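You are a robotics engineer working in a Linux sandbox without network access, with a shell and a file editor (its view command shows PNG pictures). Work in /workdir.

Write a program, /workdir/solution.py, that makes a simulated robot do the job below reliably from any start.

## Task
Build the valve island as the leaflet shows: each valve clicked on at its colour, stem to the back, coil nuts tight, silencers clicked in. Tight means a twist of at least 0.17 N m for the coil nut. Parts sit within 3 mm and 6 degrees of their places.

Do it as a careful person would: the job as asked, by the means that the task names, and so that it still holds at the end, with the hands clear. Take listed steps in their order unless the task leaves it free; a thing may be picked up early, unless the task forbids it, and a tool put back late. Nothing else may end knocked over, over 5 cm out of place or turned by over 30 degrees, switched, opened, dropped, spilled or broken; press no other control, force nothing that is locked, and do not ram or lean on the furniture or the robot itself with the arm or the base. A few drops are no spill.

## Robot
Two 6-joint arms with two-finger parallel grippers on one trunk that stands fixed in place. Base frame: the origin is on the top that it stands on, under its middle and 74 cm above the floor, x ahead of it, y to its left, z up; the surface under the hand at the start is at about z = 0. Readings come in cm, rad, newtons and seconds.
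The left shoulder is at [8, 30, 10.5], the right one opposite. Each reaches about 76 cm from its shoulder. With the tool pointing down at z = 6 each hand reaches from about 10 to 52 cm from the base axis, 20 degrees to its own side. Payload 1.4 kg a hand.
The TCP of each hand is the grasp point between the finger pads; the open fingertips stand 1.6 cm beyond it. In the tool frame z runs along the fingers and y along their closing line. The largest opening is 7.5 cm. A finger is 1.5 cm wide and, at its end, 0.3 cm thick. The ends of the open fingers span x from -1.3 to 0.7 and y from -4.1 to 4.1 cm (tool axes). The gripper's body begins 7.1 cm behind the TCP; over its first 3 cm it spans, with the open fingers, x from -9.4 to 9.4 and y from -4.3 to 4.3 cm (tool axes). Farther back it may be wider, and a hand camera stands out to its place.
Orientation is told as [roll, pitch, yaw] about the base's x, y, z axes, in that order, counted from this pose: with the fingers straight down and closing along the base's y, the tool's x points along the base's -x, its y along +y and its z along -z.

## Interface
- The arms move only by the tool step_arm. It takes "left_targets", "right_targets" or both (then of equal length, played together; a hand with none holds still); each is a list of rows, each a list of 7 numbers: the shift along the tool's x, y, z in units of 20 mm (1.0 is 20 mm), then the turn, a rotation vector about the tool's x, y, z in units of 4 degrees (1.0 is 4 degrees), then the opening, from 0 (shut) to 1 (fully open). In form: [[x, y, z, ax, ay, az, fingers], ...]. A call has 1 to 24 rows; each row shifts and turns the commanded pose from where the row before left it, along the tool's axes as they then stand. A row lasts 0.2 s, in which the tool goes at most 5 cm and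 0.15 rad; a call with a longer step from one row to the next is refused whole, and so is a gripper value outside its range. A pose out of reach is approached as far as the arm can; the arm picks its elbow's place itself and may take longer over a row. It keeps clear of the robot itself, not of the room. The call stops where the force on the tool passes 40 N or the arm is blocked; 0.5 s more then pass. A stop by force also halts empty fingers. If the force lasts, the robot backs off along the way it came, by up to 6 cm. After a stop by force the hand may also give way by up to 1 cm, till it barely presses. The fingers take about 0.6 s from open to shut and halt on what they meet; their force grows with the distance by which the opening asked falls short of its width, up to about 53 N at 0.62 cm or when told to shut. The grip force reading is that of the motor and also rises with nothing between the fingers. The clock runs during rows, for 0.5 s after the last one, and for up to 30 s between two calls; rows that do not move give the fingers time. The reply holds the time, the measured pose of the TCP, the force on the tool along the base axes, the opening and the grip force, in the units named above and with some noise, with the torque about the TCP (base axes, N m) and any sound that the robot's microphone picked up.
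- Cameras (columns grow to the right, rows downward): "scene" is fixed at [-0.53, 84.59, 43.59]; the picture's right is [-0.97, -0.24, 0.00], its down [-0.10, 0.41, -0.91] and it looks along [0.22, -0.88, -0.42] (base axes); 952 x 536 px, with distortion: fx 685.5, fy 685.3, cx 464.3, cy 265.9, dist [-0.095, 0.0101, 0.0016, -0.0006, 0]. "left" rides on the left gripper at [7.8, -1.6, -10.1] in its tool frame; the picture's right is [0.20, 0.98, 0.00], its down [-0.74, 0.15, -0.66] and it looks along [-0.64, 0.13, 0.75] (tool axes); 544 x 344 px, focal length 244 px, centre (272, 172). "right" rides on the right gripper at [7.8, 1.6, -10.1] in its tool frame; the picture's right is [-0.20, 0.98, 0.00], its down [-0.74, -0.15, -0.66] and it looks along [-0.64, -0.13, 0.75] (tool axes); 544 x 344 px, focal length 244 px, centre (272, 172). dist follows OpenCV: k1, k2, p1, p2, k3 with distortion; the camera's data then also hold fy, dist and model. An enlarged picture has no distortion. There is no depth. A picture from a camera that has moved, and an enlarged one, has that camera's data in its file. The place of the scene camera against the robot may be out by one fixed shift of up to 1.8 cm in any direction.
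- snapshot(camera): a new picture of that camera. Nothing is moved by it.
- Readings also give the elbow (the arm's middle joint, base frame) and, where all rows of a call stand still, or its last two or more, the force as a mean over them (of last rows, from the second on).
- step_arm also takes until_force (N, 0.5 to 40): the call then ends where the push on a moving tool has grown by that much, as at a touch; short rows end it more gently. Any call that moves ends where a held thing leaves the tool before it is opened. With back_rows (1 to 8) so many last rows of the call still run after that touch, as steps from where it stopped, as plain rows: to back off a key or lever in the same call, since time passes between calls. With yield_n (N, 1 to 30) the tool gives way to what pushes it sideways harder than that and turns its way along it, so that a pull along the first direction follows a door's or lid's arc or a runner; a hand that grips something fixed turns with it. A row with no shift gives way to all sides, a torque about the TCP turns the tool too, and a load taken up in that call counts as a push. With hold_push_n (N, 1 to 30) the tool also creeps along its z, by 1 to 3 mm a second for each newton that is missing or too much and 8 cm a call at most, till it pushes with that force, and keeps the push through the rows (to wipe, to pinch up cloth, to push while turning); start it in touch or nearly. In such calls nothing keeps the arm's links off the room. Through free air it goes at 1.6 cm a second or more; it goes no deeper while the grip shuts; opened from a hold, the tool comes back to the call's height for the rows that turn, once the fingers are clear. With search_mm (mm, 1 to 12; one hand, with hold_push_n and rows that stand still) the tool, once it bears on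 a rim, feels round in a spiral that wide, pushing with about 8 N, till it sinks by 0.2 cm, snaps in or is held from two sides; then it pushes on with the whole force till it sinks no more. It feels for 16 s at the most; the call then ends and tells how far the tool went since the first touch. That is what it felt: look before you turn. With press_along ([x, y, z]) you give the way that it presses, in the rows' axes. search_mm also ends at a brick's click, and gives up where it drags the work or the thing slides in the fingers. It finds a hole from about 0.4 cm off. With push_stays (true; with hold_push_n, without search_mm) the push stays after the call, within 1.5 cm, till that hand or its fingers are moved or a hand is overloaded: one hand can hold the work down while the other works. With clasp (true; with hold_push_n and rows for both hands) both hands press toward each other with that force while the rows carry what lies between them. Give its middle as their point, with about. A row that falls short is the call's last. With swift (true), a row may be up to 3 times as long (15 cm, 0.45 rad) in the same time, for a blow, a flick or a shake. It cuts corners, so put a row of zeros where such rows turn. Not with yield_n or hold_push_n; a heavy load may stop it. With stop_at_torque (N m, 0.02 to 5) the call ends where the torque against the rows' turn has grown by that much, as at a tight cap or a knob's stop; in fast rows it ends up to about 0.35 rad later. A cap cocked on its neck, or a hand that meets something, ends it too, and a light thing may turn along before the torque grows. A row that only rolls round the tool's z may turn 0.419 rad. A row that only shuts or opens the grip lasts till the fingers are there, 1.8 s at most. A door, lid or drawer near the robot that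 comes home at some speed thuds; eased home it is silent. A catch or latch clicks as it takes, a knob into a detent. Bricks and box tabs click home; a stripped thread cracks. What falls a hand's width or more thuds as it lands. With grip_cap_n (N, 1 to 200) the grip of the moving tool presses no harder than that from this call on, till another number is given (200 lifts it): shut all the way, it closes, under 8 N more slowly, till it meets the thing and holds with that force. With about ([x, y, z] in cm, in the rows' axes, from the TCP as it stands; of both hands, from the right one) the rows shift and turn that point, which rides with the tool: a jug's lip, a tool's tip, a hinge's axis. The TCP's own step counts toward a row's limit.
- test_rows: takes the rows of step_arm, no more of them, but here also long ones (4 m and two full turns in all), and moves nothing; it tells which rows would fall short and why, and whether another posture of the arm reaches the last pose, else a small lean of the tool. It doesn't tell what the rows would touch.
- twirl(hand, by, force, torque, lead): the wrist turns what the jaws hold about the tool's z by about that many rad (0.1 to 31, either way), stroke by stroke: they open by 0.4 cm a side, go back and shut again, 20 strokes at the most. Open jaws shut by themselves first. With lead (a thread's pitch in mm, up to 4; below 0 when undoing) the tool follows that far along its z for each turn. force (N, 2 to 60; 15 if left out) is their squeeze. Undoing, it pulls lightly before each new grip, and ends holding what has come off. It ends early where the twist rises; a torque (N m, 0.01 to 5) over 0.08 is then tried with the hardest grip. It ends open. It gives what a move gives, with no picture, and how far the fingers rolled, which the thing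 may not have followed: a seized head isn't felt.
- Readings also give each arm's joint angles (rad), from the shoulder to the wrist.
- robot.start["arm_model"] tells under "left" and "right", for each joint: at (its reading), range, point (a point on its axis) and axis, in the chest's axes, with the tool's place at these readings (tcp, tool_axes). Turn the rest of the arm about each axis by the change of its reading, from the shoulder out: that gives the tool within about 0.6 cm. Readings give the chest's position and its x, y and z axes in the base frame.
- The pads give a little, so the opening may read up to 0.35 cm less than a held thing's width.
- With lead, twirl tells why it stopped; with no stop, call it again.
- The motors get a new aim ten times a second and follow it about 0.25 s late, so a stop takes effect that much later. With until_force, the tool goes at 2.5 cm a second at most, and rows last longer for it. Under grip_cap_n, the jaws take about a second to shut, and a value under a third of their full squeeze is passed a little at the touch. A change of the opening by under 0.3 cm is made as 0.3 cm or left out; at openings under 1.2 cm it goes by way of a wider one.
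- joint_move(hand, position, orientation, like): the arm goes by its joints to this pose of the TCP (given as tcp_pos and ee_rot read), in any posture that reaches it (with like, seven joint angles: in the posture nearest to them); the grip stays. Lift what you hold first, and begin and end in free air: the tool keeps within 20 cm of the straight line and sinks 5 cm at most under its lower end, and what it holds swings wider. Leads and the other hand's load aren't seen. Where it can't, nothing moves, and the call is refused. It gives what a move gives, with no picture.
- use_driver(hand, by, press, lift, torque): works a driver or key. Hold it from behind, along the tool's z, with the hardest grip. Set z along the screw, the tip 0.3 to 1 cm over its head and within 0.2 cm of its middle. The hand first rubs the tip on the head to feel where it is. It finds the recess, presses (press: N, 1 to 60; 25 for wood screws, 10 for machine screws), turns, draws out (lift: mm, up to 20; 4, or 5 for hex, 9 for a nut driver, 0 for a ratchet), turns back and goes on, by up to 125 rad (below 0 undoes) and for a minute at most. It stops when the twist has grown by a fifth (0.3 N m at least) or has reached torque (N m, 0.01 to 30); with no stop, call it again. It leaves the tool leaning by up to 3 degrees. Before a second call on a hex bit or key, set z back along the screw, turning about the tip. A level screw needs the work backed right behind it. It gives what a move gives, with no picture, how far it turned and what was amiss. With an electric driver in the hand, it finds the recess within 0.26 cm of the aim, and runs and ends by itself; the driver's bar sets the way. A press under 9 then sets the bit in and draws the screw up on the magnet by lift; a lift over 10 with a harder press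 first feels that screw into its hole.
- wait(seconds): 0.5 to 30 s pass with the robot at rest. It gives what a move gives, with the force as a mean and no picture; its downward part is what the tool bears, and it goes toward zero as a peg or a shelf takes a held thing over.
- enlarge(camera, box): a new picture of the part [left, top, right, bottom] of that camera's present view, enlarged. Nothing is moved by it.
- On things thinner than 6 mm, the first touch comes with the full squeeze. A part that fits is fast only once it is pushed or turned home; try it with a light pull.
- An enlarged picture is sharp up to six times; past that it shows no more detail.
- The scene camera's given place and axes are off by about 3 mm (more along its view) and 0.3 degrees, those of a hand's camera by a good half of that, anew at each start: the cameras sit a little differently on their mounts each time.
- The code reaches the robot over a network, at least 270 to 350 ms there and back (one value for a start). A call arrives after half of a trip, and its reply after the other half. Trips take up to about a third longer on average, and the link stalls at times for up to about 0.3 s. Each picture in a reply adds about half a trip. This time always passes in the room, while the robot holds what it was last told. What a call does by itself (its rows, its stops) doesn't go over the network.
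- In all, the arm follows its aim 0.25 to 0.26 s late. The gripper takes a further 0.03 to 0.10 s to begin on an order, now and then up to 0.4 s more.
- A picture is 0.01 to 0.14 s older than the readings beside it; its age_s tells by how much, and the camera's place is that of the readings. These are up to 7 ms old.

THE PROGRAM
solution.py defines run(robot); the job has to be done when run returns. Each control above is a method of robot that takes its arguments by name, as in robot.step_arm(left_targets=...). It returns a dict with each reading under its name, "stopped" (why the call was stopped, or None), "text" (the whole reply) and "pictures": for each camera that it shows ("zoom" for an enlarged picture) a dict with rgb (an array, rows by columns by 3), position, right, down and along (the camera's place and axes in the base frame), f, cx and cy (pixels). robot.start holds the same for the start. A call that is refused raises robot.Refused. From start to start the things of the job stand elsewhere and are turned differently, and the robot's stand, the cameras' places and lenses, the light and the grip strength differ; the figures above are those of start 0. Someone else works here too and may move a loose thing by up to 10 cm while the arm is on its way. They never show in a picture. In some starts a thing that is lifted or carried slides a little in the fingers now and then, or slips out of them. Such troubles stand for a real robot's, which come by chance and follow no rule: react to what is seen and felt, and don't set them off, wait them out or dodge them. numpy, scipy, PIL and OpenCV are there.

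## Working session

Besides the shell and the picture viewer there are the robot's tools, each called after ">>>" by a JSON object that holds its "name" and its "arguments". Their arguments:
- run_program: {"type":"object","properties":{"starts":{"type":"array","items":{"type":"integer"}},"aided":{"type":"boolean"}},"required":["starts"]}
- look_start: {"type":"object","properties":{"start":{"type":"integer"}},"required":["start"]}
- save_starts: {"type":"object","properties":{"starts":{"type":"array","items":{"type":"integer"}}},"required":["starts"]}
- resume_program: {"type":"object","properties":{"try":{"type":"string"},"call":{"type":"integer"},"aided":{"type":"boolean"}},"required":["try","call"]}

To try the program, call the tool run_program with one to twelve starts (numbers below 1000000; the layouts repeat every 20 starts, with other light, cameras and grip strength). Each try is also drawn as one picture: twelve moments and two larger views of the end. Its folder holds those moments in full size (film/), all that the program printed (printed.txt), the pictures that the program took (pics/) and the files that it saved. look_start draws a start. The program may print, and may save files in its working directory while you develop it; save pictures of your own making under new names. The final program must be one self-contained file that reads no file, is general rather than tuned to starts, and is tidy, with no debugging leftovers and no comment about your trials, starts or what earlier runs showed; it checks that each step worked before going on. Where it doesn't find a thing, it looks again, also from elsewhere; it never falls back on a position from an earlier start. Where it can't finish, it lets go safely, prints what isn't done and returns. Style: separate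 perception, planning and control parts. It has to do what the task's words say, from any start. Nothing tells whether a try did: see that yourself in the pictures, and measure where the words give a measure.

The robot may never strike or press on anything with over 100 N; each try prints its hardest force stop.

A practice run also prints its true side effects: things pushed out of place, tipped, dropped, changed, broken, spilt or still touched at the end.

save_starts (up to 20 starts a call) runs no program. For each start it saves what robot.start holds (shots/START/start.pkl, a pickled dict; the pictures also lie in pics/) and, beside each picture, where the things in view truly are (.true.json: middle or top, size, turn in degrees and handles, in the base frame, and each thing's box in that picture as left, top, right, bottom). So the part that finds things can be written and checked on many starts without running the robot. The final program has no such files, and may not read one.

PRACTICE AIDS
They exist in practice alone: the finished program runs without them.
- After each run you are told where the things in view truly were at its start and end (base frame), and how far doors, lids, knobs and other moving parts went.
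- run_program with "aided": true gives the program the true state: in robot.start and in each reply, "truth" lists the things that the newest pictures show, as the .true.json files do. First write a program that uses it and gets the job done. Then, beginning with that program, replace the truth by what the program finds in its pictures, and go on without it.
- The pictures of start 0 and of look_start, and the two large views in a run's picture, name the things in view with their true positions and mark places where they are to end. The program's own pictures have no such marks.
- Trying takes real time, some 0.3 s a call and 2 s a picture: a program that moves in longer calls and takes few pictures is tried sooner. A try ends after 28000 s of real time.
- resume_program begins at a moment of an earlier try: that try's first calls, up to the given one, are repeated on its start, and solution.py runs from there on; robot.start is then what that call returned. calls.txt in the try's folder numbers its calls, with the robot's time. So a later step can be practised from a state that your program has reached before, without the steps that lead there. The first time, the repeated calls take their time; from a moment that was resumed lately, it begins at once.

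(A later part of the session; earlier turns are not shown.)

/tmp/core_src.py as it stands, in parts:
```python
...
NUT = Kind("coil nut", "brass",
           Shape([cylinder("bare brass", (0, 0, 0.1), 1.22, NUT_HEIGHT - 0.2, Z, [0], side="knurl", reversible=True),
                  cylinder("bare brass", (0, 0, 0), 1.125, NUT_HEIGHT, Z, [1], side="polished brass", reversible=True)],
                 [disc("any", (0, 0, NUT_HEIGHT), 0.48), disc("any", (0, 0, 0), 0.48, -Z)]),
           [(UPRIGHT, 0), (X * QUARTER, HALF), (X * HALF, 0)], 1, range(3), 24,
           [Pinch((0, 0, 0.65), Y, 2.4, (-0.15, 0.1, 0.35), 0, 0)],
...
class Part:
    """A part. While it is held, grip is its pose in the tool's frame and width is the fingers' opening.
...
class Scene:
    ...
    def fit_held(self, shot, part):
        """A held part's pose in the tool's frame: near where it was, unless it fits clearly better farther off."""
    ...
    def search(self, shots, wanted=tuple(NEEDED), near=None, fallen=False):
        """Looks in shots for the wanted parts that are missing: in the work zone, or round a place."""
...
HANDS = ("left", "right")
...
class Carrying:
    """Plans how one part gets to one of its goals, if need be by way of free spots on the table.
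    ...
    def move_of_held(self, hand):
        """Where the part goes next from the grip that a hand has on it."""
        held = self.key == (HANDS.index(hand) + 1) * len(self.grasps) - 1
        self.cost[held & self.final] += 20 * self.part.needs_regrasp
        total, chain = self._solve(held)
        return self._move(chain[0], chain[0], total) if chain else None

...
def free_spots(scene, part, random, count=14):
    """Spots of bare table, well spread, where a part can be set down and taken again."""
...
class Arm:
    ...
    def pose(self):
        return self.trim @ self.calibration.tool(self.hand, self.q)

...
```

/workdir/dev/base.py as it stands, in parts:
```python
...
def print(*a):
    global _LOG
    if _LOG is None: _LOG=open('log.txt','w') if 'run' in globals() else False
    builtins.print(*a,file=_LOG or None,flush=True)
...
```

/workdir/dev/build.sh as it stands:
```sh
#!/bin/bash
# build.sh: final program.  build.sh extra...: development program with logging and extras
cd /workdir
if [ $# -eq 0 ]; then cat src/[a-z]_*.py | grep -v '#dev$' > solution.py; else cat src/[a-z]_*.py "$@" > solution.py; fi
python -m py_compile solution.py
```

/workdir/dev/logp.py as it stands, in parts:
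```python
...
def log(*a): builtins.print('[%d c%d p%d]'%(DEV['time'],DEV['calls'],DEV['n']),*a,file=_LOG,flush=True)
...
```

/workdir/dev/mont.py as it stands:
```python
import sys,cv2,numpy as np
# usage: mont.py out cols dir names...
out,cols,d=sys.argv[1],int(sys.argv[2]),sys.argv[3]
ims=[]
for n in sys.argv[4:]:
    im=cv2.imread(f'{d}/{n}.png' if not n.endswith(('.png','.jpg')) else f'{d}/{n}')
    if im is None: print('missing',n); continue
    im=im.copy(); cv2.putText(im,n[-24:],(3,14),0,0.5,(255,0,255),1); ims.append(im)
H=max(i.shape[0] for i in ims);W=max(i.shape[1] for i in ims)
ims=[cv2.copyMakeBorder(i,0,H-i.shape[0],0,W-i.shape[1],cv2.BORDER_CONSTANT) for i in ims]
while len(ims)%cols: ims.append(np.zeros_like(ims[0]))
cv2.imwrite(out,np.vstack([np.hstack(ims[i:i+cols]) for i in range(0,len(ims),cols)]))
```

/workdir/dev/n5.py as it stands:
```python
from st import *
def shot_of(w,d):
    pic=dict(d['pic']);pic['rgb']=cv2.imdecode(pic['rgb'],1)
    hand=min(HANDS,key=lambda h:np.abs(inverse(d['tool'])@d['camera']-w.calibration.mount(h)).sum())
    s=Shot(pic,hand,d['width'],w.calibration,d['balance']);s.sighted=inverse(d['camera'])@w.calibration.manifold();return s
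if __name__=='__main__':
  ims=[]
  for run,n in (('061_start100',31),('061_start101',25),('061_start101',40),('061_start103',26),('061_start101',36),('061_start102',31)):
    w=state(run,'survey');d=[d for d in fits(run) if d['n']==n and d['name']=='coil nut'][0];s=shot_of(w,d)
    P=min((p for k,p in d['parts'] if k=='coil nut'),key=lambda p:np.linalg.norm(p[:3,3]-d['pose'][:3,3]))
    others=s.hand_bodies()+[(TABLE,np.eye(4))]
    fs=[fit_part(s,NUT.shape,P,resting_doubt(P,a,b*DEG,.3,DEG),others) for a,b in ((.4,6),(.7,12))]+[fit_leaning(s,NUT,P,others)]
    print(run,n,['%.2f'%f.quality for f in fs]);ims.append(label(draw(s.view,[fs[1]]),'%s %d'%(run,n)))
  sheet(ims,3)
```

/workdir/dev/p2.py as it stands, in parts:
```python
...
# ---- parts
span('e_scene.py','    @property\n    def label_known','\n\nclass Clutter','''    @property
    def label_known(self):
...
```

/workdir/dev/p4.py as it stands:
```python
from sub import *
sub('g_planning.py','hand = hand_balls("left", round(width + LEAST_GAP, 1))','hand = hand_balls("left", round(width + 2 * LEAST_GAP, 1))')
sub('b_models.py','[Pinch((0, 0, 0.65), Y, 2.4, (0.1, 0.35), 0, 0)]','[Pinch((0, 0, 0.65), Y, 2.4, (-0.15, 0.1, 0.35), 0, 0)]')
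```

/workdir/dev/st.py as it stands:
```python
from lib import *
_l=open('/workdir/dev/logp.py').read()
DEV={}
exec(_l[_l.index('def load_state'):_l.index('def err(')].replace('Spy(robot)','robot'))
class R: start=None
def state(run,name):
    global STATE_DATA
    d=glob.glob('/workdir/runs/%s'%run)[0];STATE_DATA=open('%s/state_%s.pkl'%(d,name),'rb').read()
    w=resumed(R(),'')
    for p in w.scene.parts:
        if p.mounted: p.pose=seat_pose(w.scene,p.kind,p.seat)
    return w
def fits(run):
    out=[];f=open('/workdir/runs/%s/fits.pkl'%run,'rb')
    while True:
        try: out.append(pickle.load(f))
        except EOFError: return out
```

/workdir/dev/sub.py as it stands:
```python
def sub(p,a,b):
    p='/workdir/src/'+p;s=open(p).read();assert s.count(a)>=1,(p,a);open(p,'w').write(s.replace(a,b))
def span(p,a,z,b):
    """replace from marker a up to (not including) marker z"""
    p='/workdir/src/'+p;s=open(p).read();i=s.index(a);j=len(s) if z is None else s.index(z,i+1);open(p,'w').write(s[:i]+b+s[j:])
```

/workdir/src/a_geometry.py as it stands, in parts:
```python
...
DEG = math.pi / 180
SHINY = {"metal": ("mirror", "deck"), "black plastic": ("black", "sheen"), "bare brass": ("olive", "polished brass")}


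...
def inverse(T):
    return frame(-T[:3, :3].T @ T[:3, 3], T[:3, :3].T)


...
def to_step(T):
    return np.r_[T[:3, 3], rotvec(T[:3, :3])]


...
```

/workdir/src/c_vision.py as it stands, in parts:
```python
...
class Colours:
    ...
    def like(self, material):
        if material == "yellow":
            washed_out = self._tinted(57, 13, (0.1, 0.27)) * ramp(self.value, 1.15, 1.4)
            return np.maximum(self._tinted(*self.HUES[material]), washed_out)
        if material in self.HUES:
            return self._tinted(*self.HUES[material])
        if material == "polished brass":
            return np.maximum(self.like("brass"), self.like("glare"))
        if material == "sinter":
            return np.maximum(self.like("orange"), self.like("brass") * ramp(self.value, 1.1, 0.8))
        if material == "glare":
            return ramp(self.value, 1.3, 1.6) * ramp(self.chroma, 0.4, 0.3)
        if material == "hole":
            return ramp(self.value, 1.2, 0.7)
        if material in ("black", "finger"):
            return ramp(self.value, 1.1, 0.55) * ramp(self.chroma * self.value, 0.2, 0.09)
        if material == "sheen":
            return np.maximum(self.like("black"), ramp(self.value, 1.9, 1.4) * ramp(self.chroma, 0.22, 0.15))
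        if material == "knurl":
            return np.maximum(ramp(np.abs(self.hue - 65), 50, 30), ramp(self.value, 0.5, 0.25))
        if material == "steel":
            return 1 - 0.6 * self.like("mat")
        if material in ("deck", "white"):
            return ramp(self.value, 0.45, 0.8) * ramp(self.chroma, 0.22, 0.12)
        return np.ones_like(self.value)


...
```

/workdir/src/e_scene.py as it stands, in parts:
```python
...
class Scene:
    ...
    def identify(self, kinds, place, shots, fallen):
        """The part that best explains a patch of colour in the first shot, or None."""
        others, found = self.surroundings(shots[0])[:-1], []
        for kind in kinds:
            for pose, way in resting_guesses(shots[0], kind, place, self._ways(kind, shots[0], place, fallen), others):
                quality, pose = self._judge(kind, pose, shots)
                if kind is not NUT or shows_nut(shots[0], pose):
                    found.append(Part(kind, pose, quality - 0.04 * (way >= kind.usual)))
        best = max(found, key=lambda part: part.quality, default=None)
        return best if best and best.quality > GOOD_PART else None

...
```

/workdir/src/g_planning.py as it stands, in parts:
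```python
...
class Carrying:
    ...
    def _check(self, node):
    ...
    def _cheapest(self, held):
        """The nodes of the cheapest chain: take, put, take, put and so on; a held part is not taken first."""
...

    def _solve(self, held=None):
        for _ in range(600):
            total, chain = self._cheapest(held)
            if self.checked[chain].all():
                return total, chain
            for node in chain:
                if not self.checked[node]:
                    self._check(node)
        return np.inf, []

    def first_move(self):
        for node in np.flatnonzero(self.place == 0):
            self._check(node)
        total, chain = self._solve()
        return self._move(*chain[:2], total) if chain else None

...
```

>>> {"name": "run_program", "arguments": {"starts": [100,101,102,103,104,105], "aided": true}}

```text
start 100: the program ran to its end; ended at 2824 s after 1236 calls; force stops 2, the hardest at 46 N; side effects: none; picture: runs/062_start100/film.png
truly, at the start (base frame, cm): black gasket middle [43.2, 23.8, 1.6], turned -90.0 degrees; solenoid coil middle [15.9, -12.4, 1.4], turned -139.0 degrees; black gasket middle [43.2, 17.8, 1.6], turned -90.0 degrees; solenoid coil middle [15.8, -4.1, 1.4], turned 40.0 degrees; black gasket middle [43.2, 11.8, 1.6], turned -90.0 degrees; solenoid coil middle [29.4, -5.6, 1.4], turned -143.0 degrees; red valve middle [33.6, 9.7, 1.6], turned -39.0 degrees; coil nut middle [17.9, 30.4, 0.7], turned 109.0 degrees; yellow valve middle [32.9, 33.0, 3.4], turned -93.0 degrees; coil nut middle [13.6, 20.4, 0.7], turned -145.0 degrees; blue valve middle [32.9, 25.1, 1.6], turned 129.0 degrees; coil nut middle [31.5, 40.2, 0.7], turned -71.0 degrees; silencer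 middle [43.2, 5.8, 2.9], turned -90.0 degrees; silencer middle [43.2, 0.8, 2.9], turned -90.0 degrees; bowl guard middle [20.7, -37.0, 7.7], turned -90.0 degrees; new element middle [20.7, -24.0, 1.7], turned -90.0 degrees
truly, at the end (base frame, cm): black gasket middle [24.2, 12.8, 2.8], turned -90.0 degrees; solenoid coil middle [25.2, 12.8, 7.4], turned -91.0 degrees; black gasket middle [24.2, 7.0, 2.8], turned -91.0 degrees; solenoid coil middle [25.2, 18.6, 7.4], turned -91.0 degrees; solenoid coil middle [25.2, 7.0, 7.4], turned -92.0 degrees; red valve middle [24.2, 18.6, 6.4], turned -91.0 degrees; coil nut middle [25.2, 7.0, 9.4], turned 93.0 degrees; yellow valve middle [24.2, 12.8, 6.4], turned -90.0 degrees; coil nut middle [25.2, 12.8, 9.4], turned 69.0 degrees; blue valve middle [24.2, 7.0, 6.4], turned -91.0 degrees; coil nut middle [25.2, 18.6, 9.5], turned 5.0 degrees; silencer middle [24.2, 23.6, 3.7], turned -144.0 degrees; silencer middle [24.2, 2.0, 3.7], turned 92.0 degrees; filter bowl middle [20.7, -37.0, 8.2], turned -90.0 degrees; bowl guard middle [20.7, -37.0, 7.7], turned -90.0 degrees; swirl ring middle [20.7, -37.0, 4.8], turned -90.0 degrees
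Setback: the left arm was stopped: stopped in row 18 (left hand): the force on the tool passed its limit at 46 N (the readings are from after the stop); the commanded pose is now the measured one
Setback: cannot
flipping done
Setback: the coil is not where it was
Setback: a coil nut finds no thread, so it must be upside down
Setback: the coil nut cannot be mounted from its grip
Setback: a coil nut finds no thread, so it must be upside down
Setback: a coil nut finds no thread, so it must be upside down
Setback: the right arm was stopped: stopped in row 8 (right hand): the force on the tool passed its limit at 44 N (the readings are from after the stop); the commanded pose is now the measured one
Setback: the coil nut is not where it was
The valve island is built.

start 101: the program ran to its end; ended at 2643 s after 1194 calls; force stops 0; side effects: none; picture: runs/062_start101/film.png
truly, at the start (base frame, cm): black gasket middle [43.3, 28.5, 1.6], turned -88.0 degrees; black gasket middle [43.2, 22.8, 1.6], turned -90.0 degrees; solenoid coil middle [20.7, 3.6, 1.4], turned -113.0 degrees; black gasket middle [43.2, 16.8, 1.6], turned -90.0 degrees; solenoid coil middle [23.4, -1.2, 1.4], turned -88.0 degrees; red valve middle [33.2, 10.2, 3.4], turned -89.0 degrees; coil nut middle [12.7, 37.1, 0.7], turned -101.0 degrees; yellow valve middle [31.0, 34.4, 1.6], turned -100.0 degrees; coil nut middle [19.2, 45.3, 0.7], turned 67.0 degrees; blue valve middle [33.7, 19.5, 1.6], turned 50.0 degrees; coil nut middle [31.8, 42.7, 0.7], turned 66.0 degrees; silencer middle [43.2, 10.8, 2.9], turned -90.0 degrees; silencer middle [39.3, 5.3, 0.9], turned -106.0 degrees; baffle nut middle [20.7, -32.0, 9.4], turned -90.0 degrees; filter bowl middle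 [20.7, -32.0, 8.2], turned -90.0 degrees; bowl guard middle [20.7, -32.0, 7.7], turned -90.0 degrees
truly, at the end (base frame, cm): black gasket middle [24.2, 23.6, 2.8], turned -90.0 degrees; solenoid coil middle [25.1, 23.6, 7.4], turned -92.0 degrees; black gasket middle [24.2, 17.8, 2.8], turned -90.0 degrees; solenoid coil middle [25.2, 17.8, 7.4], turned -91.0 degrees; black gasket middle [24.2, 12.0, 2.8], turned -91.0 degrees; solenoid coil middle [25.2, 12.0, 7.4], turned -92.0 degrees; red valve middle [24.2, 23.6, 6.4], turned -91.0 degrees; coil nut middle [25.2, 23.6, 9.5], turned 109.0 degrees; yellow valve middle [24.2, 17.8, 6.4], turned -91.0 degrees; coil nut middle [25.2, 17.8, 9.4], turned -41.0 degrees; blue valve middle [24.2, 12.0, 6.4], turned -91.0 degrees; coil nut middle [25.2, 12.0, 9.4], turned 120.0 degrees; silencer middle [24.2, 7.0, 3.7], turned 11.0 degrees; silencer middle [24.2, 28.6, 3.7], turned 64.0 degrees; scrap tray middle [21.7, -48.5, 1.5], turned -90.0 degrees; valve ball middle [38.7, 56.0, 2.1], turned -90.0 degrees
Setback: the left arm was stopped: stopped in row 9 (left hand): the held thing left the tool; the commanded pose is now the measured one
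flipping done
Setback: the coil is not where it was
Setback: the left arm would meet the robot
Setback: the left arm would meet the robot
Setback: a coil nut finds no thread, so it must be upside down
Setback: the coil nut cannot be mounted from its grip
Setback: a coil nut finds no thread, so it must be upside down
Setback: the coil nut cannot be mounted from its grip
Setback: a coil nut finds no thread, so it must be upside down
Setback: the coil nut cannot be mounted from its grip
Setback: the left arm was stopped: stopped in row 7 (left hand): the held thing left the tool; the commanded pose is now the measured one
The valve island is built.

start 102: the program ran to its end; ended at 2057 s after 921 calls; force stops 1, the hardest at 42 N; side effects: none; picture: runs/062_start102/film.png
truly, at the start (base frame, cm): black gasket middle [48.2, 23.8, 1.6], turned -90.0 degrees; solenoid coil middle [25.2, -6.9, 1.4], turned -29.0 degrees; black gasket middle [48.2, 17.8, 1.6], turned -90.0 degrees; solenoid coil middle [35.1, -9.3, 1.4], turned 121.0 degrees; black gasket middle [48.2, 11.8, 1.6], turned -90.0 degrees; solenoid coil middle [36.9, -2.4, 1.4], turned -87.0 degrees; red valve middle [37.6, 11.9, 3.4], turned -87.0 degrees; coil nut middle [32.7, 36.0, 0.7], turned -151.0 degrees; yellow valve middle [39.2, 26.3, 3.4], turned -90.0 degrees; coil nut middle [19.6, 20.4, 0.7], turned 33.0 degrees; blue valve middle [41.6, 19.6, 1.6], turned 62.0 degrees; coil nut middle [28.5, 31.4, 0.7], turned -95.0 degrees; silencer middle [37.6, 3.4, 0.9], turned -90.0 degrees; silencer middle [43.8, 1.6, 0.9], turned -120.0 degrees; air filter leaflet middle [52.6, -39.0, 13.3], turned -90.0 degrees; bowl guard middle [25.7, -37.0, 7.7], turned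 -90.0 degrees
truly, at the end (base frame, cm): 
Setback: the left arm was stopped: stopped in row 18 (left hand): the force on the tool passed its limit at 42 N (the readings are from after the stop); the commanded pose is now the measured one
Setback: the coil nut is not where it was
Setback: the coil nut has moved
flipping done
Setback: the coil nut has moved
Setback: a coil nut finds no thread, so it must be upside down
Setback: the coil nut cannot be mounted from its grip
Setback: a coil nut finds no thread, so it must be upside down
Setback: a coil nut finds no thread, so it must be upside down
Setback: the coil nut cannot be mounted from its grip
Setback: a coil nut finds no thread, so it must be upside down
Setback: the coil nut cannot be mounted from its grip
Setback: a coil nut finds no thread, so it must be upside down
Setback: the coil nut cannot be mounted from its grip
Setback: a coil nut finds no thread, so it must be upside down
Setback: the coil nut cannot be mounted from its grip
Setback: a coil nut finds no thread, so it must be upside down
Not done: a coil nut finds no thread, so it must be upside down; not mounted: 2 x coil nut; not mounted: 2 x silencer

start 103: the program ran to its end; ended at 2603 s after 1171 calls; force stops 2, the hardest at 48 N; side effects: none; picture: runs/062_start103/film.png
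truly, at the start (base frame, cm): black gasket middle [43.2, 13.8, 1.6], turned -90.0 degrees; solenoid coil middle [10.4, -14.3, 1.4], turned -166.0 degrees; black gasket middle [43.2, 7.8, 1.6], turned -90.0 degrees; solenoid coil middle [40.0, -21.1, 1.4], turned 147.0 degrees; black gasket middle [43.2, 1.8, 1.6], turned -90.0 degrees; solenoid coil middle [35.5, -11.8, 1.4], turned 154.0 degrees; red valve middle [33.2, 0.8, 1.6], turned -166.0 degrees; coil nut middle [17.8, 24.1, 0.7], turned -58.0 degrees; yellow valve middle [33.7, 16.6, 1.6], turned -175.0 degrees; coil nut middle [23.8, 23.6, 0.7], turned 18.0 degrees; blue valve middle [31.8, 9.1, 3.4], turned -91.0 degrees; coil nut middle [37.9, 24.1, 0.7], turned -161.0 degrees; silencer middle [43.2, -4.2, 2.9], turned -90.0 degrees; silencer middle [44.2, -15.5, 0.9], turned -2.0 degrees; valve ball middle [38.7, 41.0, 2.1], turned -90.0 degrees; new element middle [20.7, -34.0, 1.7], turned -90.0 degrees
truly, at the end (base frame, cm): black gasket middle [24.2, -3.0, 2.8], turned -91.0 degrees; solenoid coil middle [25.2, 8.6, 7.4], turned -90.0 degrees; black gasket middle [24.2, 8.6, 2.8], turned -90.0 degrees; solenoid coil middle [25.2, 2.8, 7.4], turned -90.0 degrees; black gasket middle [24.2, 2.8, 2.8], turned -91.0 degrees; solenoid coil middle [25.2, -3.1, 7.4], turned -91.0 degrees; red valve middle [24.2, 8.6, 6.4], turned -90.0 degrees; coil nut middle [25.2, -3.0, 9.5], turned 155.0 degrees; yellow valve middle [24.2, 2.8, 6.4], turned -90.0 degrees; coil nut middle [25.2, 2.8, 9.4], turned -1.0 degrees; blue valve middle [24.2, -3.0, 6.4], turned -91.0 degrees; coil nut middle [25.2, 8.6, 9.4], turned 91.0 degrees; silencer middle [24.2, -8.0, 3.7], turned -48.0 degrees; silencer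 middle [24.2, 13.6, 3.7], turned -42.0 degrees; baffle nut middle [20.7, -47.0, 9.4], turned -90.0 degrees; filter bowl middle [20.7, -47.0, 8.2], turned -90.0 degrees
Setback: the coil nut is not where it was
flipping done
Setback: a coil nut finds no thread, so it must be upside down
Setback: the right arm was stopped: stopped in row 13 (right hand): the force on the tool passed its limit at 46 N (the readings are from after the stop); the commanded pose is now the measured one
Setback: the right arm was stopped: stopped in row 12 (right hand): the force on the tool passed its limit at 48 N (the readings are from after the stop); the commanded pose is now the measured one
Setback: the silencer has moved
The valve island is built.

start 104: the program ran to its end; ended at 2415 s after 1088 calls; force stops 0; side effects: none; picture: runs/062_start104/film.png
truly, at the start (base frame, cm): black gasket middle [48.2, 8.8, 1.6], turned -90.0 degrees; solenoid coil middle [20.8, -19.3, 1.4], turned -161.0 degrees; black gasket middle [48.2, 2.8, 1.6], turned -90.0 degrees; solenoid coil middle [32.8, -20.3, 1.4], turned 30.0 degrees; black gasket middle [48.2, -3.2, 1.6], turned -90.0 degrees; solenoid coil middle [42.1, -26.4, 1.4], turned 125.0 degrees; red valve middle [38.4, -4.1, 1.6], turned -153.0 degrees; coil nut middle [34.0, 13.5, 0.7], turned -25.0 degrees; yellow valve middle [40.3, 11.3, 3.4], turned -63.0 degrees; coil nut middle [28.4, 18.7, 0.7], turned -129.0 degrees; blue valve middle [38.9, 4.5, 3.4], turned -88.0 degrees; coil nut middle [43.9, 28.0, 0.7], turned 165.0 degrees; silencer middle [48.2, -9.2, 2.9], turned -90.0 degrees; silencer middle [49.1, -22.2, 0.9], turned 90.0 degrees; valve ball middle [43.7, 36.0, 2.1], turned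 -90.0 degrees; valve ball middle [43.7, 40.4, 2.1], turned -90.0 degrees
truly, at the end (base frame, cm): black gasket middle [29.2, 3.6, 2.8], turned -90.0 degrees; solenoid coil middle [30.2, -8.0, 7.4], turned -91.0 degrees; black gasket middle [29.2, -2.2, 2.8], turned -90.0 degrees; solenoid coil middle [30.2, -2.2, 7.4], turned -91.0 degrees; black gasket middle [29.2, -8.0, 2.8], turned -90.0 degrees; solenoid coil middle [30.2, 3.5, 7.4], turned -91.0 degrees; red valve middle [29.2, 3.6, 6.4], turned -91.0 degrees; coil nut middle [30.2, -8.0, 9.4], turned 73.0 degrees; yellow valve middle [29.2, -2.2, 6.4], turned -91.0 degrees; coil nut middle [30.2, 3.6, 9.5], turned -162.0 degrees; blue valve middle [29.2, -8.0, 6.4], turned -91.0 degrees; coil nut middle [30.2, -2.2, 9.4], turned 92.0 degrees; silencer middle [29.2, -13.0, 3.7], turned -30.0 degrees; silencer middle [29.2, 8.6, 3.7], turned 76.0 degrees; baffle nut middle [25.7, -52.0, 9.4], turned -90.0 degrees; filter bowl middle [25.7, -52.0, 8.2], turned -90.0 degrees
Setback: the right arm was stopped: stopped in row 6 (right hand): the held thing left the tool; the commanded pose is now the measured one
Setback: the coil nut is not where it was
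flipping done
Setback: the red valve is not where it was
Setback: a coil nut finds no thread, so it must be upside down
Setback: the right arm was stopped: stopped in row 7 (right hand): the held thing left the tool; the commanded pose is now the measured one
Setback: the left hand does not get to its place
The valve island is built.

start 105: the program ran to its end; ended at 2538 s after 1060 calls; force stops 0; side effects: none; picture: runs/062_start105/film.png
truly, at the start (base frame, cm): black gasket middle [43.2, 3.8, 1.6], turned -90.0 degrees; black gasket middle [43.2, -2.2, 1.6], turned -90.0 degrees; solenoid coil middle [31.7, -27.1, 1.4], turned 38.0 degrees; black gasket middle [43.2, -8.2, 1.6], turned -90.0 degrees; solenoid coil middle [32.7, -5.0, 1.4], turned -157.0 degrees; red valve middle [35.9, -10.7, 3.4], turned -89.0 degrees; coil nut middle [37.6, 24.3, 0.7], turned -37.0 degrees; blue valve middle [33.4, 3.1, 1.6], turned -151.0 degrees; coil nut middle [43.0, 13.0, 0.7], turned 48.0 degrees; silencer middle [43.2, -14.2, 2.9], turned -90.0 degrees; silencer middle [46.9, -17.7, 0.9], turned 81.0 degrees; valve ball middle [38.7, 31.0, 2.1], turned -90.0 degrees; valve ball middle [38.7, 35.4, 2.1], turned -90.0 degrees; red gasket middle [38.7, 40.4, 1.6], turned -90.0 degrees; red gasket middle [38.7, 46.2, 1.6], turned -90.0 degrees; valve head body middle [24.9, 40.0, 3.3], turned -90.0 degrees
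truly, at the end (base frame, cm): black gasket middle [24.2, -13.0, 2.8], turned -90.0 degrees; solenoid coil middle [25.2, -7.3, 7.4], turned -91.0 degrees; black gasket middle [24.2, -1.4, 2.8], turned -90.0 degrees; solenoid coil middle [25.2, -1.4, 7.4], turned -91.0 degrees; black gasket middle [24.2, -7.2, 2.8], turned -90.0 degrees; solenoid coil middle [25.2, -13.0, 7.4], turned -90.0 degrees; red valve middle [24.2, -1.4, 6.4], turned -91.0 degrees; coil nut middle [25.2, -13.0, 9.4], turned 140.0 degrees; yellow valve middle [24.2, -7.2, 6.4], turned -91.0 degrees; coil nut middle [25.2, -7.2, 9.4], turned 88.0 degrees; blue valve middle [24.2, -13.0, 6.4], turned -90.0 degrees; coil nut middle [25.2, -1.4, 9.5], turned -18.0 degrees; silencer middle [24.2, 3.6, 3.7], turned 39.0 degrees; silencer middle [24.2, -18.0, 3.7], turned -119.0 degrees; baffle nut middle [20.7, -57.0, 9.4], turned -90.0 degrees; filter bowl middle [20.7, -57.0, 8.2], turned -90.0 degrees
Setback: the left arm was stopped: stopped in row 8 (left hand): the held thing left the tool; the commanded pose is now the measured one
Setback: the right arm would meet the robot
Setback: the coil nut is not where it was
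flipping done
Setback: the right arm was stopped: stopped in row 5 (right hand): the held thing left the tool; the commanded pose is now the measured one
Setback: no free route
Setback: the coil nut has moved
Setback: the right arm would meet the robot
Setback: the right arm was stopped: stopped in row 8 (right hand): the held thing left the tool; the commanded pose is now the measured one
The valve island is built.
```

```bash
cd /workdir; for s in 100 102 103; do echo == $s; grep -B5 "STOPPED.*passed its limit" runs/062_start$s/log.txt | cut -c1-200; done; echo; grep -A4 "must be upside" runs/062_start102/log.txt | head -14 | cut -c1-200; grep -h "started" runs/062_start10*/log.txt | awk '{print $4,$5,$6,$7,$8,$9}' | cut -c1-40 | tr '\n' ';'
```

```text
== 100
[172 c60 p21] take coil nut left shift [-0.13 -0.15 -0.  ] tilt 30 open 4.4 sag 0.08 q 0.83 TRUTH [17.9, 30.4, 0.7] yaw 109.0 tilt 0 err [-0.12 -0.21 -0.06] -> None
[180 c66 p21]   at grasp [ 0.06 -0.09 -0.15] width 2.28 2.4 52.7
[182 c68 p22]   grip q 0.88 share 0.97 [-0.06  0.   -0.22 -0.07 -0.05 -0.03]
[182 c68 p22] tipping to [42.1  -7.87  1.48] -0.25881904510252063 tilt 44.95014446773698
[192 c72 p23]   grip q 0.45 share 0.98 [-1.09  0.06  0.39 -1.06 49.87 -0.1 ]
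[203 c75 p23]    STOPPED step_arm stopped in row 18 (left hand): the force on the tool passed its limit at 46 N (the readings are from after the stop); the commanded pose is now the measured one
--
[1663 c755 p131] leaning 0.76 0.78 [ 3.26  3.1  -0.1 ]
[1663 c755 p131] take coil nut right shift [-0.13 -0.14 -0.  ] tilt 30 open 4.4 sag -0.00 q 0.76 TRUTH [27.4, -14.4, 0.7] yaw 75.0 tilt 180 err [-0.03 -0.02 -0.05] -> None
[1671 c761 p131]   at grasp [ 0.05 -0.16 -0.43] width 2.14 2.4 52.9
[1674 c763 p132]   grip q 0.79 share 0.98 [ 0.39 -0.07 -0.09  0.09  1.68  0.01]
[1682 c767 p133]   grip q 0.49 share 0.95 [-0.99 -0.04  0.84 -0.03 30.97 -0.11]
[1691 c770 p133]    STOPPED step_arm stopped in row 8 (right hand): the force on the tool passed its limit at 44 N (the readings are from after the stop); the commanded pose is now the measured one
== 102
[229 c84 p25] take coil nut left shift [0.2  0.24 0.  ] tilt 29 open 4.4 sag -0.10 q 0.85 TRUTH [28.5, 31.4, 0.7] yaw -95.0 tilt 0 err [ 0.36  0.38 -0.07] -> None
[238 c90 p25]   at grasp [-0.04 -0.04 -0.29] width 2.25 2.4 52.1
[241 c92 p26]   grip q 0.92 share 0.96 [ 0.01  0.02 -0.2  -0.12 -0.52 -0.05]
[241 c92 p26] tipping to [11.4  10.3   1.48] -0.25881904510252063 tilt 44.48052532895873
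[262 c97 p27]   grip q 0.53 share 0.95 [-1.29  0.16  1.01 -0.86 35.62 -0.18]
[273 c100 p27]    STOPPED step_arm stopped in row 18 (left hand): the force on the tool passed its limit at 42 N (the readings are from after the stop); the commanded pose is now the measured one
== 103
[1857 c844 p136] leaning 0.78 0.82 [0.33 1.93 0.01]
[1857 c844 p136] take coil nut right shift [-0.32 -0.19 -0.  ] tilt 30 open 4.4 sag 0.31 q 0.78  -> None
[1866 c850 p136]   at grasp [-0.07  0.01 -0.3 ] width 2.26 2.4 54.8
[1868 c852 p137]   grip q 0.78 share 0.96 [ 0.09  0.04 -0.17  0.01  0.14  0.03]
[1881 c856 p138]   grip q 0.59 share 0.96 [-1.19 -0.15  0.97  1.17 29.59  0.1 ]
[1891 c859 p138]    STOPPED step_arm stopped in row 13 (right hand): the force on the tool passed its limit at 46 N (the readings are from after the stop); the commanded pose is now the measured one
[1891 c859 p138] TROUBLE the right arm was stopped: stopped in row 13 (right hand): the force on the tool passed its limit at 46 N (the readings are from after the stop); the commanded pose is now the
[1891 c859 p138] STATE t859
[1896 c864 p139]   grip q 0.55 share 0.96 [-0.14 -0.06  0.24 -0.02  0.22  0.01]
[1905 c867 p140]   grip q 0.62 share 0.96 [-0.06  0.    0.08  0.03  0.11 -0.01]
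[1909 c869 p140]    STOPPED step_arm stopped in row 12 (right hand): the force on the tool passed its limit at 48 N (the readings are from after the stop); the commanded pose is now the measured one

[1459 c635 p109] TROUBLE a coil nut finds no thread, so it must be upside down
[1459 c635 p109] STATE t635
[1460 c637 p110]   grip q 0.80 share 0.94 [ 0.01 -0.   -0.    0.08 -0.27  0.  ]
[1469 c640 p111]   grip q 0.83 share 0.94 [ 0.    0.    0.   -0.05 -0.15  0.  ]
[1478 c645 p111] TROUBLE the coil nut cannot be mounted from its grip
--
[1554 c681 p117] TROUBLE a coil nut finds no thread, so it must be upside down
[1554 c681 p117] STATE t681
[1556 c683 p118]   grip q 0.84 share 0.93 [ 0.01  0.   -0.01  0.03  0.01 -0.  ]
[1569 c687 p119]   grip q 0.87 share 0.93 [-0.01  0.    0.01  0.1  -0.4  -0.  ]
[1597 c697 p120] leaning 0.81 0.81 [-0.27  0.01  0.53]
--
[1653 c725 p124] TROUBLE a coil nut finds no thread, so it must be upside down
[1653 c725 p124] STATE t725
started 53 [0.11 0.11 0.61] ;started 63 [ 0.02 -0.05 0.07];started 56 [0.07 0.02 0.04] TRUTH;started 63 [ 0.07 -0.03 0.1;started 56 [0.23 0.12 0.62] TRUTH;started 63 [-0.07 -0.03 0.64] TRUTH;started 60 [0.51 0.2 0.9 ];started 60 [ 0.15 0.16 -0.02];started 59 [0.27 0.16 0.58] TRUTH;started 56 [0.2 0.19 0.58] TRUTH;started 51 [0.11 0.15 0.06] TRUTH;started 52 [ 0.13 0.11 -0.;started 52 [0.17 0.19 0.58] TRUTH;started 52 [-0.15 -0.15 0.7 ];started 54 [-0.18 -0.23 0.13] TRUTH;started 54 [-0.14 -0.19 0.15] TRUTH;started 54 [-0.16 -0.25 0.19] ;started 54 [-0.16 -0.2 0.21] ;started 54 [-0.17 -0.19 0.19] ;started 54 [-0.09 -0.14 0.19] ;started 54 [-0.21 -0.21 0.18] ;started 60 [-0.03 -0. 0.62] TRUTH;started 62 [-0.05 0.08 0.64] TRUTH;started 33 [ 0.03 -0.02 0.14];started 63 [-0.03 0.09 0.68] TRUTH;started 62 [-0.13 0.04 0.58]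 TRUTH;started 58 [-0.15 0.08 0.57] TRUTH;started 28 [-0.01 -0.06 0.06] TRUTH;started 31 [-0.05 -0.07 0.53] TRUTH;started 62 [ 0.08 -0.11 0.61];started 63 [-0.01 -0.17 0.54] TRUTH;started 33 [ 0.08 -0.12 0.51];
```

```bash
cd /workdir; python dev/mont.py v/a.png 3 runs 062_start100/f023.jpg 062_start100/f133.jpg 062_start102/f027.jpg 062_start103/f138.jpg 062_start102/f110.jpg 062_start102/f111.jpg; cd dev; cat > n10.py <<'E'
from st import *
for run,name in (('062_start102','t635'),('062_start102','t681'),('062_start102','t725')):
    w=state(run,name);p=w.held;print(p.grip.round(2),w.arm.hand)
    c=Carrying(w.scene,p,[],np.zeros((3,3)),free_spots(w.scene,p,w.random),2.3)
    held=c.key==(HANDS.index(w.arm.hand)+1)*len(c.grasps)-1
    print(held.sum(),[(round(c.places[i].pose[2,2],2)) for i in np.unique(c.place[held])][:30],c.move_of_held(w.arm.hand))
E
python n10.py
```

```text
[[-0.71  0.71 -0.02  0.14]
 [-0.71 -0.71  0.01  0.02]
 [-0.01  0.02  1.    0.38]
 [ 0.    0.    0.    1.  ]] left
209 [np.float64(-1.0), np.float64(-1.0), np.float64(-1.0), np.float64(-1.0), np.float64(-1.0), np.float64(-1.0), np.float64(-1.0), np.float64(-1.0), np.float64(-1.0), np.float64(-1.0), np.float64(-1.0), np.float64(-1.0), np.float64(-1.0), np.float64(-1.0)] None
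[[ 0.   -1.   -0.01 -0.36]
 [ 1.    0.   -0.01  0.03]
 [ 0.01 -0.01  1.    0.41]
 [ 0.    0.    0.    1.  ]] left
215 [np.float64(-1.0), np.float64(-1.0), np.float64(-1.0), np.float64(-1.0), np.float64(-1.0), np.float64(-1.0), np.float64(-1.0), np.float64(-1.0), np.float64(-1.0), np.float64(-1.0), np.float64(-1.0), np.float64(-1.0), np.float64(-1.0), np.float64(-1.0)] <lib.Move object at 0x7f84e36f9fd0>
[[ 0.87 -0.5   0.   -0.18]
 [ 0.5   0.87  0.    0.03]
 [-0.01 -0.    1.    0.39]
 [ 0.    0.    0.    1.  ]] left
214 [np.float64(-1.0), np.float64(-1.0), np.float64(-1.0), np.float64(-1.0), np.float64(-1.0), np.float64(-1.0), np.float64(-1.0), np.float64(-1.0), np.float64(-1.0), np.float64(-1.0), np.float64(-1.0), np.float64(-1.0), np.float64(-1.0), np.float64(-1.0)] None
```

View /workdir/v/a.png

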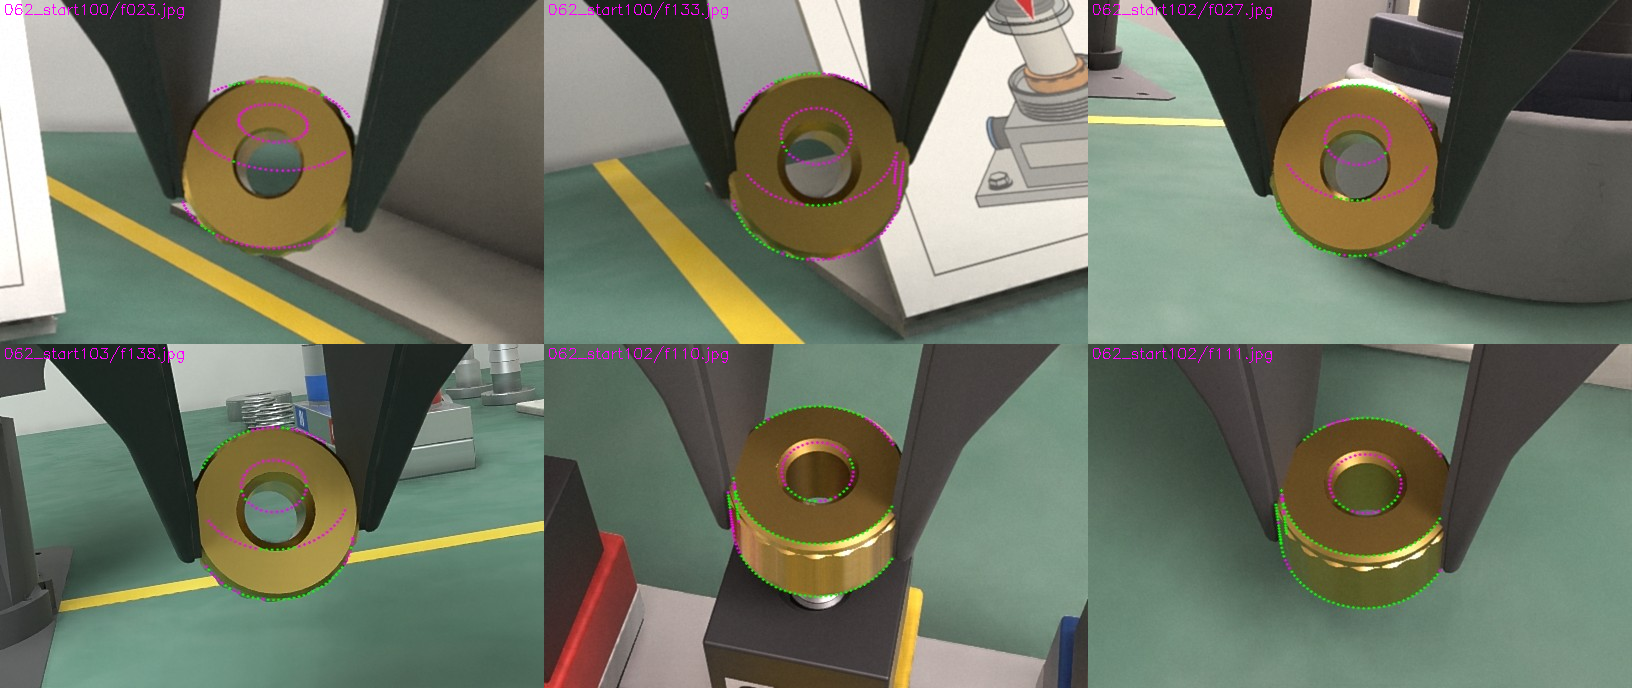

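```bash
cd /workdir/dev; cat > n10.py <<'E'
from st import *
orig=Carrying._cheapest;cnt=[0]
def ch(self,held):
    cnt[0]+=1;r=orig(self,held)
    if cnt[0] in (1,30,100,300,600): print('   ',cnt[0],r[0],len(r[1]))
    return r
Carrying._cheapest=ch
for run,name in (('062_start102','t635'),('062_start102','t681'),('062_start102','t725')):
    w=state(run,name);p=w.held;cnt[0]=0;t=time.time()
    c=Carrying(w.scene,p,[],np.zeros((3,3)),free_spots(w.scene,p,w.random),2.3)
    m=c.move_of_held(w.arm.hand);print(len(c.cost),cnt,m and m.cost,time.time()-t)
E
python n10.py
```

```text
    1 5.46732962759504 3
    30 5.467329627595041 3
    100 5.467329627595041 3
    300 6.266595075477378 3
    600 6.397639574925423 3
47890 [600] None 5.551228046417236
    1 5.450684062159079 3
    30 5.450684062159079 3
    100 5.450684062159079 3
    300 6.0704152070437765 3
47895 [583] 6.21682536855751 5.216685771942139
    1 5.440057831450254 3
    30 5.440057831450255 3
    100 5.440057831450256 3
    300 6.130533116098648 3
    600 6.1584785582295805 3
50928 [600] None 4.971953392028809
```

```bash
cd /workdir/dev; cat > ed.py <<'E'
from sub import *
sub('a_geometry.py','SHINY = {"metal": ("mirror", "deck"), "black plastic": ("black", "sheen"), "bare brass": ("olive", "polished brass")}',
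 'SHINY = {"metal": ("mirror", "deck"), "black plastic": ("black", "sheen"),\n         "bare brass": ("tinged brass", "polished brass")}')
sub('c_vision.py','''        if material == "sinter":''','''        if material == "tinged brass":
            return np.maximum(self.like("brass"), self.like("olive"))
        if material == "sinter":''')
span('g_planning.py','    def _solve(','    def first_move','''    def _solve(self, held=None):
        """The cheapest chain that has room, with its cost; or, if that takes too long to find, the best one so far."""
        best = (np.inf, [])
        for _ in range(600):
            total, chain = self._cheapest(held)
            if self.checked[chain].all():
                return total, chain
            regrasps = total - self.cost[chain].sum()
            for node in chain:
                if not self.checked[node]:
                    self._check(node)
            best = min(best, (regrasps + self.cost[chain].sum(), chain))
        return best

''')
E
python ed.py; python n10.py | grep -v "^  "; python n5.py; python n6.py | cut -c1-100; (timeout 500 python n7.py 0 > /tmp/n7a.txt 2>&1 & timeout 500 python n7.py 1 > /tmp/n7b.txt 2>&1; wait); cat /tmp/n7a.txt /tmp/n7b.txt | grep -v " none "
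cat > n11.py <<'E'
from n5 import *
for run,n in (('062_start100',23),('062_start100',133),('062_start102',27),('062_start103',138)):
    w=state(run,'survey');F=fits(run);d=[d for d in F if d['n']==n and d['name']=='coil nut'][0];s=shot_of(w,d)
    d0=[d for d in F if d['n']==n-1 and d['name']=='coil nut'][0]
    p=Part(NUT,None,1);p.grip=inverse(d0['tool'])@d0['pose'];w.scene.parts=[p]
    g=w.scene.fit_held(s,p);print(run,n,to_step(g@inverse(p.grip))*(1,1,1,57,57,57))
E
python n11.py
```

```text
47890 [600] 6.41300523699111 11.58721923828125
47895 [583] 6.21682536855751 6.044121026992798
50928 [600] 6.276943277612381 5.354025602340698
061_start100 31 ['0.76', '0.75', '0.76']
061_start101 25 ['0.85', '0.85', '0.86']
061_start101 40 ['0.83', '0.83', '0.83']
061_start103 26 ['0.25', '0.27', '0.50']
061_start101 36 ['0.68', '0.69', '0.70']
061_start102 31 ['0.29', '0.29', '0.58']
RIM 061_start101 26 dist 20 flat 0.46 rim 0.79 found [(array([32. , -0.5,  1.2]), 0)]
RIM 061_start101 27 dist 16 flat 0.00 rim 0.74 found []
RIM 061_start101 30 dist 21 flat 0.00 rim 0.81 found [(array([31.6, -0. ,  1.2]), 0)]
RIM 061_start101 31 dist 33 flat 0.00 rim 0.67 found []
RIM 061_start101 41 dist 20 flat 0.61 rim 0.82 found [(array([22.4, -9.2,  1.2]), 0)]
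RIM 061_start100 32 dist 21 flat 0.68 rim 0.87 found [(array([ 23.4, -10.2,   1.2]), 0)]
RIM 061_start103 27 dist 21 flat 0.63 rim 0.83 found [(array([ 31. , -19.7,   1.2]), 0)]
flat 061_start100 26 dist 20 flat 0.67 rim 0.63 found [(array([ 27.8, -15.1,   0.6]), 1)]
flat 061_start100 32 dist 26 flat 0.71 rim 0.61 found [(array([ 23.4, -10.2,   1.2]), 0), (array([ 2
flat 061_start102 26 dist 20 flat 0.84 rim 0.75 found [(array([ 42.6, -12. ,   0.6]), 1)]
flat 061_start102 32 dist 21 flat 0.00 rim 0.00 found []
flat 061_start102 33 dist 20 flat 0.00 rim 0.00 found []
flat 061_start103 21 dist 24 flat 0.68 rim 0.00 found [(array([24.1, 23.9,  0.6]), 1)]
055_start132 4 ok dist 35 flat 0.75 rim 0.72 [45.017 18.521  0.632] [array([45.093, 19.166,  0.646])]
055_start142 14 ok dist 36 flat 0.00 rim 0.79 [19.319 20.922  0.648] [array([18.882, 23.28 ,  0.661])]
055_start142 16 ok dist 33 flat 0.82 rim 0.79 [32.608 36.196  0.642] [array([32.531, 36.184,  0.642])]
055_start142 16 ok dist 29 flat 0.84 rim 0.82 [28.379 31.77   0.637] [array([28.408, 31.735,  0.641])]
055_start142 17 ok dist 32 flat 0.84 rim 0.80 [28.379 31.77   0.637] [array([28.461, 31.506,  0.637])]
055_start144 13 ok dist 30 flat 0.83 rim 0.82 [28.452 18.73   0.635] [array([28.445, 19.037,  0.638])]
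059_start147 15 ok dist 29 flat 0.86 rim 0.83 [30.065 18.419  0.648] [array([30.062, 18.675,  0.639])]
059_start149 8 ok dist 35 flat 0.59 rim 0.56 [40.332 26.788  0.653] [array([40.426, 26.998,  0.65 ])]
059_start149 15 ok dist 32 flat 0.66 rim 0.63 [24.26  23.51   0.647] [array([23.613, 23.866,  0.645])]
059_start153 6 ok dist 37 flat 0.75 rim 0.73 [46.145 20.759  0.638] [array([46.043, 20.777,  0.639])]
059_start153 15 ok dist 29 flat 0.80 rim 0.76 [22.122 18.566  0.636] [array([22.049, 18.739,  0.64 ])]
Counter({'ok': 96, 'none': 16})
055_start141 17 ok dist 37 flat 0.63 rim 0.61 [18.793 44.943  0.648] [array([18.908, 44.466,  0.639])]
055_start141 40 rim dist 26 flat 0.63 rim 0.71 [31.63  42.54   0.646] [array([31.499, 43.167,  1.18 ])]
055_start143 4 ok dist 34 flat 0.76 rim 0.73 [37.955 24.273  0.642] [array([38.066, 24.871,  0.642])]
055_start143 13 ok dist 29 flat 0.82 rim 0.80 [23.97  23.706  0.635] [array([23.96 , 23.741,  0.64 ])]
055_start151 13 ok dist 31 flat 0.78 rim 0.79 [23.188 15.193  0.632] [array([23.134, 15.141,  0.645])]
059_start146 6 ok dist 36 flat 0.76 rim 0.77 [40.911 26.657  0.645] [array([40.935, 26.473,  0.652])]
059_start150 15 ok dist 33 flat 0.73 rim 0.75 [36.306 22.534  0.641] [array([36.069, 22.446,  0.639])]
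059_start150 19 ok dist 28 flat 0.81 rim 0.79 [17.189 10.799  0.643] [array([17.452, 11.239,  0.644])]
059_start150 20 ok dist 27 flat 0.81 rim 0.80 [17.189 10.799  0.643] [array([17.427, 11.058,  0.644])]
059_start154 6 ok dist 36 flat 0.72 rim 0.67 [20.724 34.458  0.637] [array([20.972, 34.164,  0.641])]
059_start154 18 ok dist 30 flat 0.81 rim 0.77 [20.724 34.458  0.637] [array([20.686, 34.394,  0.638])]
Counter({'ok': 121, 'none': 8, 'rim': 1})
062_start100 23 [-0.001  0.001  0.009 -0.016 -0.389 -0.008]
062_start100 133 [ 0.06   0.026 -0.083  0.025 -0.12   0.037]
062_start102 27 [ 0.005 -0.    -0.004 -0.017  0.032 -0.01 ]
062_start103 138 [ 0.076  0.039 -0.095 -0.009  0.26   0.021]
```

```bash
cd /workdir/dev; cat > ed.py <<'E'
from sub import *
sub('e_scene.py','''                    found.append(Part(kind, pose, quality - 0.04 * (way >= kind.usual)))
''','''                    found.append(Part(kind, pose, quality - (way >= kind.usual) * (0.12 if kind is NUT else 0.04)))
''')
E
python ed.py; cd ..; for s in 101 104 105; do echo == $s; grep -E " take |at grasp|left the tool|find " runs/062_start$s/log.txt | grep -B2 -A2 "STOPPED.*left the tool" | grep -v TROUBLE | cut -c1-150; done
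```

```text
== 101
[169 c60 p21] take coil nut left shift [-0.05  0.12 -0.  ] tilt 30 open 4.4 sag 0.23 q 0.94 TRUTH [19.2, 45.3, 0.7] yaw 67.0 tilt 0 err [-0.5  -0.41 -
[179 c67 p21]   at grasp [-0.01 -0.06 -0.05] width 2.23 2.4 59.1
[185 c71 p22]    STOPPED step_arm stopped in row 9 (left hand): the held thing left the tool; the commanded pose is now the measured one
[192 c77 p23] find coil nut [23.29 41.06  0.  ] 1 1
--
[2090 c956 p152] take coil nut left shift [-0.26  0.17 -0.  ] tilt 1 open 4.4 sag 0.02 q 0.82 TRUTH [33.6, 22.1, 0.7] yaw 19.0 tilt 180 err [-0.28 -0.
[2100 c963 p152]   at grasp [-0.06  0.03 -0.26] width 2.23 2.4 59.1
[2106 c967 p153]    STOPPED step_arm stopped in row 7 (left hand): the held thing left the tool; the commanded pose is now the measured one
[2114 c973 p154] find coil nut [31.19 22.13  0.  ] 1 0
== 104
[236 c86 p25] take coil nut right shift [0.01 0.34 0.01] tilt 37 open 4.4 sag 0.10 q 0.75 TRUTH [18.4, -3.4, 1.1] yaw -179.0 tilt 90 err [ 0.11 -0.08 
[247 c93 p25]   at grasp [-0.05  0.01 -0.24] width 2.14 2.4 56.1
[263 c101 p27]    STOPPED step_arm stopped in row 6 (right hand): the held thing left the tool; the commanded pose is now the measured one
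[273 c107 p28] find coil nut [ 15.19 -24.81   0.  ] 1 0
--
[1844 c837 p130] take coil nut right shift [-0.09  0.09  0.  ] tilt 29 open 4.4 sag -0.06 q 0.77  -> None
[1853 c843 p130]   at grasp [-0.02  0.05 -0.32] width 2.28 2.4 56.1
[1862 c847 p131]    STOPPED step_arm stopped in row 7 (right hand): the held thing left the tool; the commanded pose is now the measured one
[1871 c853 p132] find coil nut [ 37.19 -13.2    0.  ] 1 0
== 105
[183 c61 p21] take coil nut left shift [-0.02  0.08 -0.01] tilt 30 open 4.4 sag -0.08 q 0.74 TRUTH [37.6, 24.3, 0.7] yaw -37.0 tilt 0 err [-0.11  0.09
[191 c67 p21]   at grasp [ 0.09  0.01 -0.06] width 2.11 2.4 55.1
[194 c68 p21]    STOPPED step_arm stopped in row 8 (left hand): the held thing left the tool; the commanded pose is now the measured one
[202 c74 p22] find coil nut [37.49 24.45  0.  ] 1 0
--
[1747 c736 p106] take coil nut right shift [-0.33  0.43 -0.  ] tilt 7 open 4.4 sag 0.74 q 0.83 TRUTH [2.9, 16.5, 0.7] yaw -3.0 tilt 0 err [-0.26  0.29
[1759 c744 p106]   at grasp [ 0.04 -0.01 -0.13] width 2.23 2.4 54.3
[1769 c748 p107]    STOPPED step_arm stopped in row 5 (right hand): the held thing left the tool; the commanded pose is now the measured one
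[1777 c754 p108] find coil nut [ 5.27 15.59  0.  ] 1 1
--
[2448 c1009 p136] take silencer right shift [-0.1  -0.73 -0.01] tilt 45 open 3.8 sag -0.15 q 0.79 TRUTH [43.2, -32.0, 0.9] yaw -113.0 tilt 91 err [ 0.
[2457 c1015 p136]   at grasp [ 0.06 -0.01  0.03] width 1.64 1.8 55.0
[2464 c1019 p137]    STOPPED step_arm stopped in row 8 (right hand): the held thing left the tool; the commanded pose is now the measured one
[2471 c1025 p138] find silencer [ 39.09 -30.96   0.  ] 1 0
```

```bash
cd /workdir; python - <<'E'
import glob,re,collections
T=collections.Counter();S=collections.Counter();per=collections.defaultdict(list)
for f in sorted(glob.glob('runs/0[456]*/log.txt')):
    k=None
    for l in open(f):
        m=re.search(r'\] take (.*?) (left|right) .*tilt (\d+) open',l)
        if m: k=m[1].split()[-1];tilt=int(m[3]);k=k+('_tilted' if k=='nut' and tilt>20 else '');T[k]+=1
        if 'STOPPED' in l and 'left the tool' in l or 'has slipped' in l: S[k]+=1;per[f.split('/')[1]].append(k)
print(T,S);print(dict(per));print(len(glob.glob('runs/0[456]*/log.txt')))
E
```

```text
Counter({'valve': 509, 'nut': 256, 'gasket': 246, 'coil': 246, 'silencer': 221, 'nut_tilted': 38}) Counter({'valve': 9, 'nut': 8, 'coil': 6, 'nut_tilted': 4, 'silencer': 1})
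{'041_start29': ['valve', 'nut', 'nut'], '041_start30': ['coil'], '051_start29': ['nut'], '052_start101': ['valve', 'valve', 'nut'], '052_start106': ['valve'], '053_start119': ['coil', 'coil', 'coil', 'coil'], '054_start122': ['nut'], '055_start132': ['valve'], '055_start137': ['valve'], '055_start140': ['valve'], '055_start142': ['coil'], '059_start150': ['nut'], '059_start154': ['valve', 'valve'], '062_start101': ['nut_tilted', 'nut'], '062_start104': ['nut_tilted', 'nut_tilted'], '062_start105': ['nut_tilted', 'nut', 'silencer']}
95
```

```bash
cd /workdir; dev/build.sh dev/logp.py dev/e22.py
```

```text
(no output)
```

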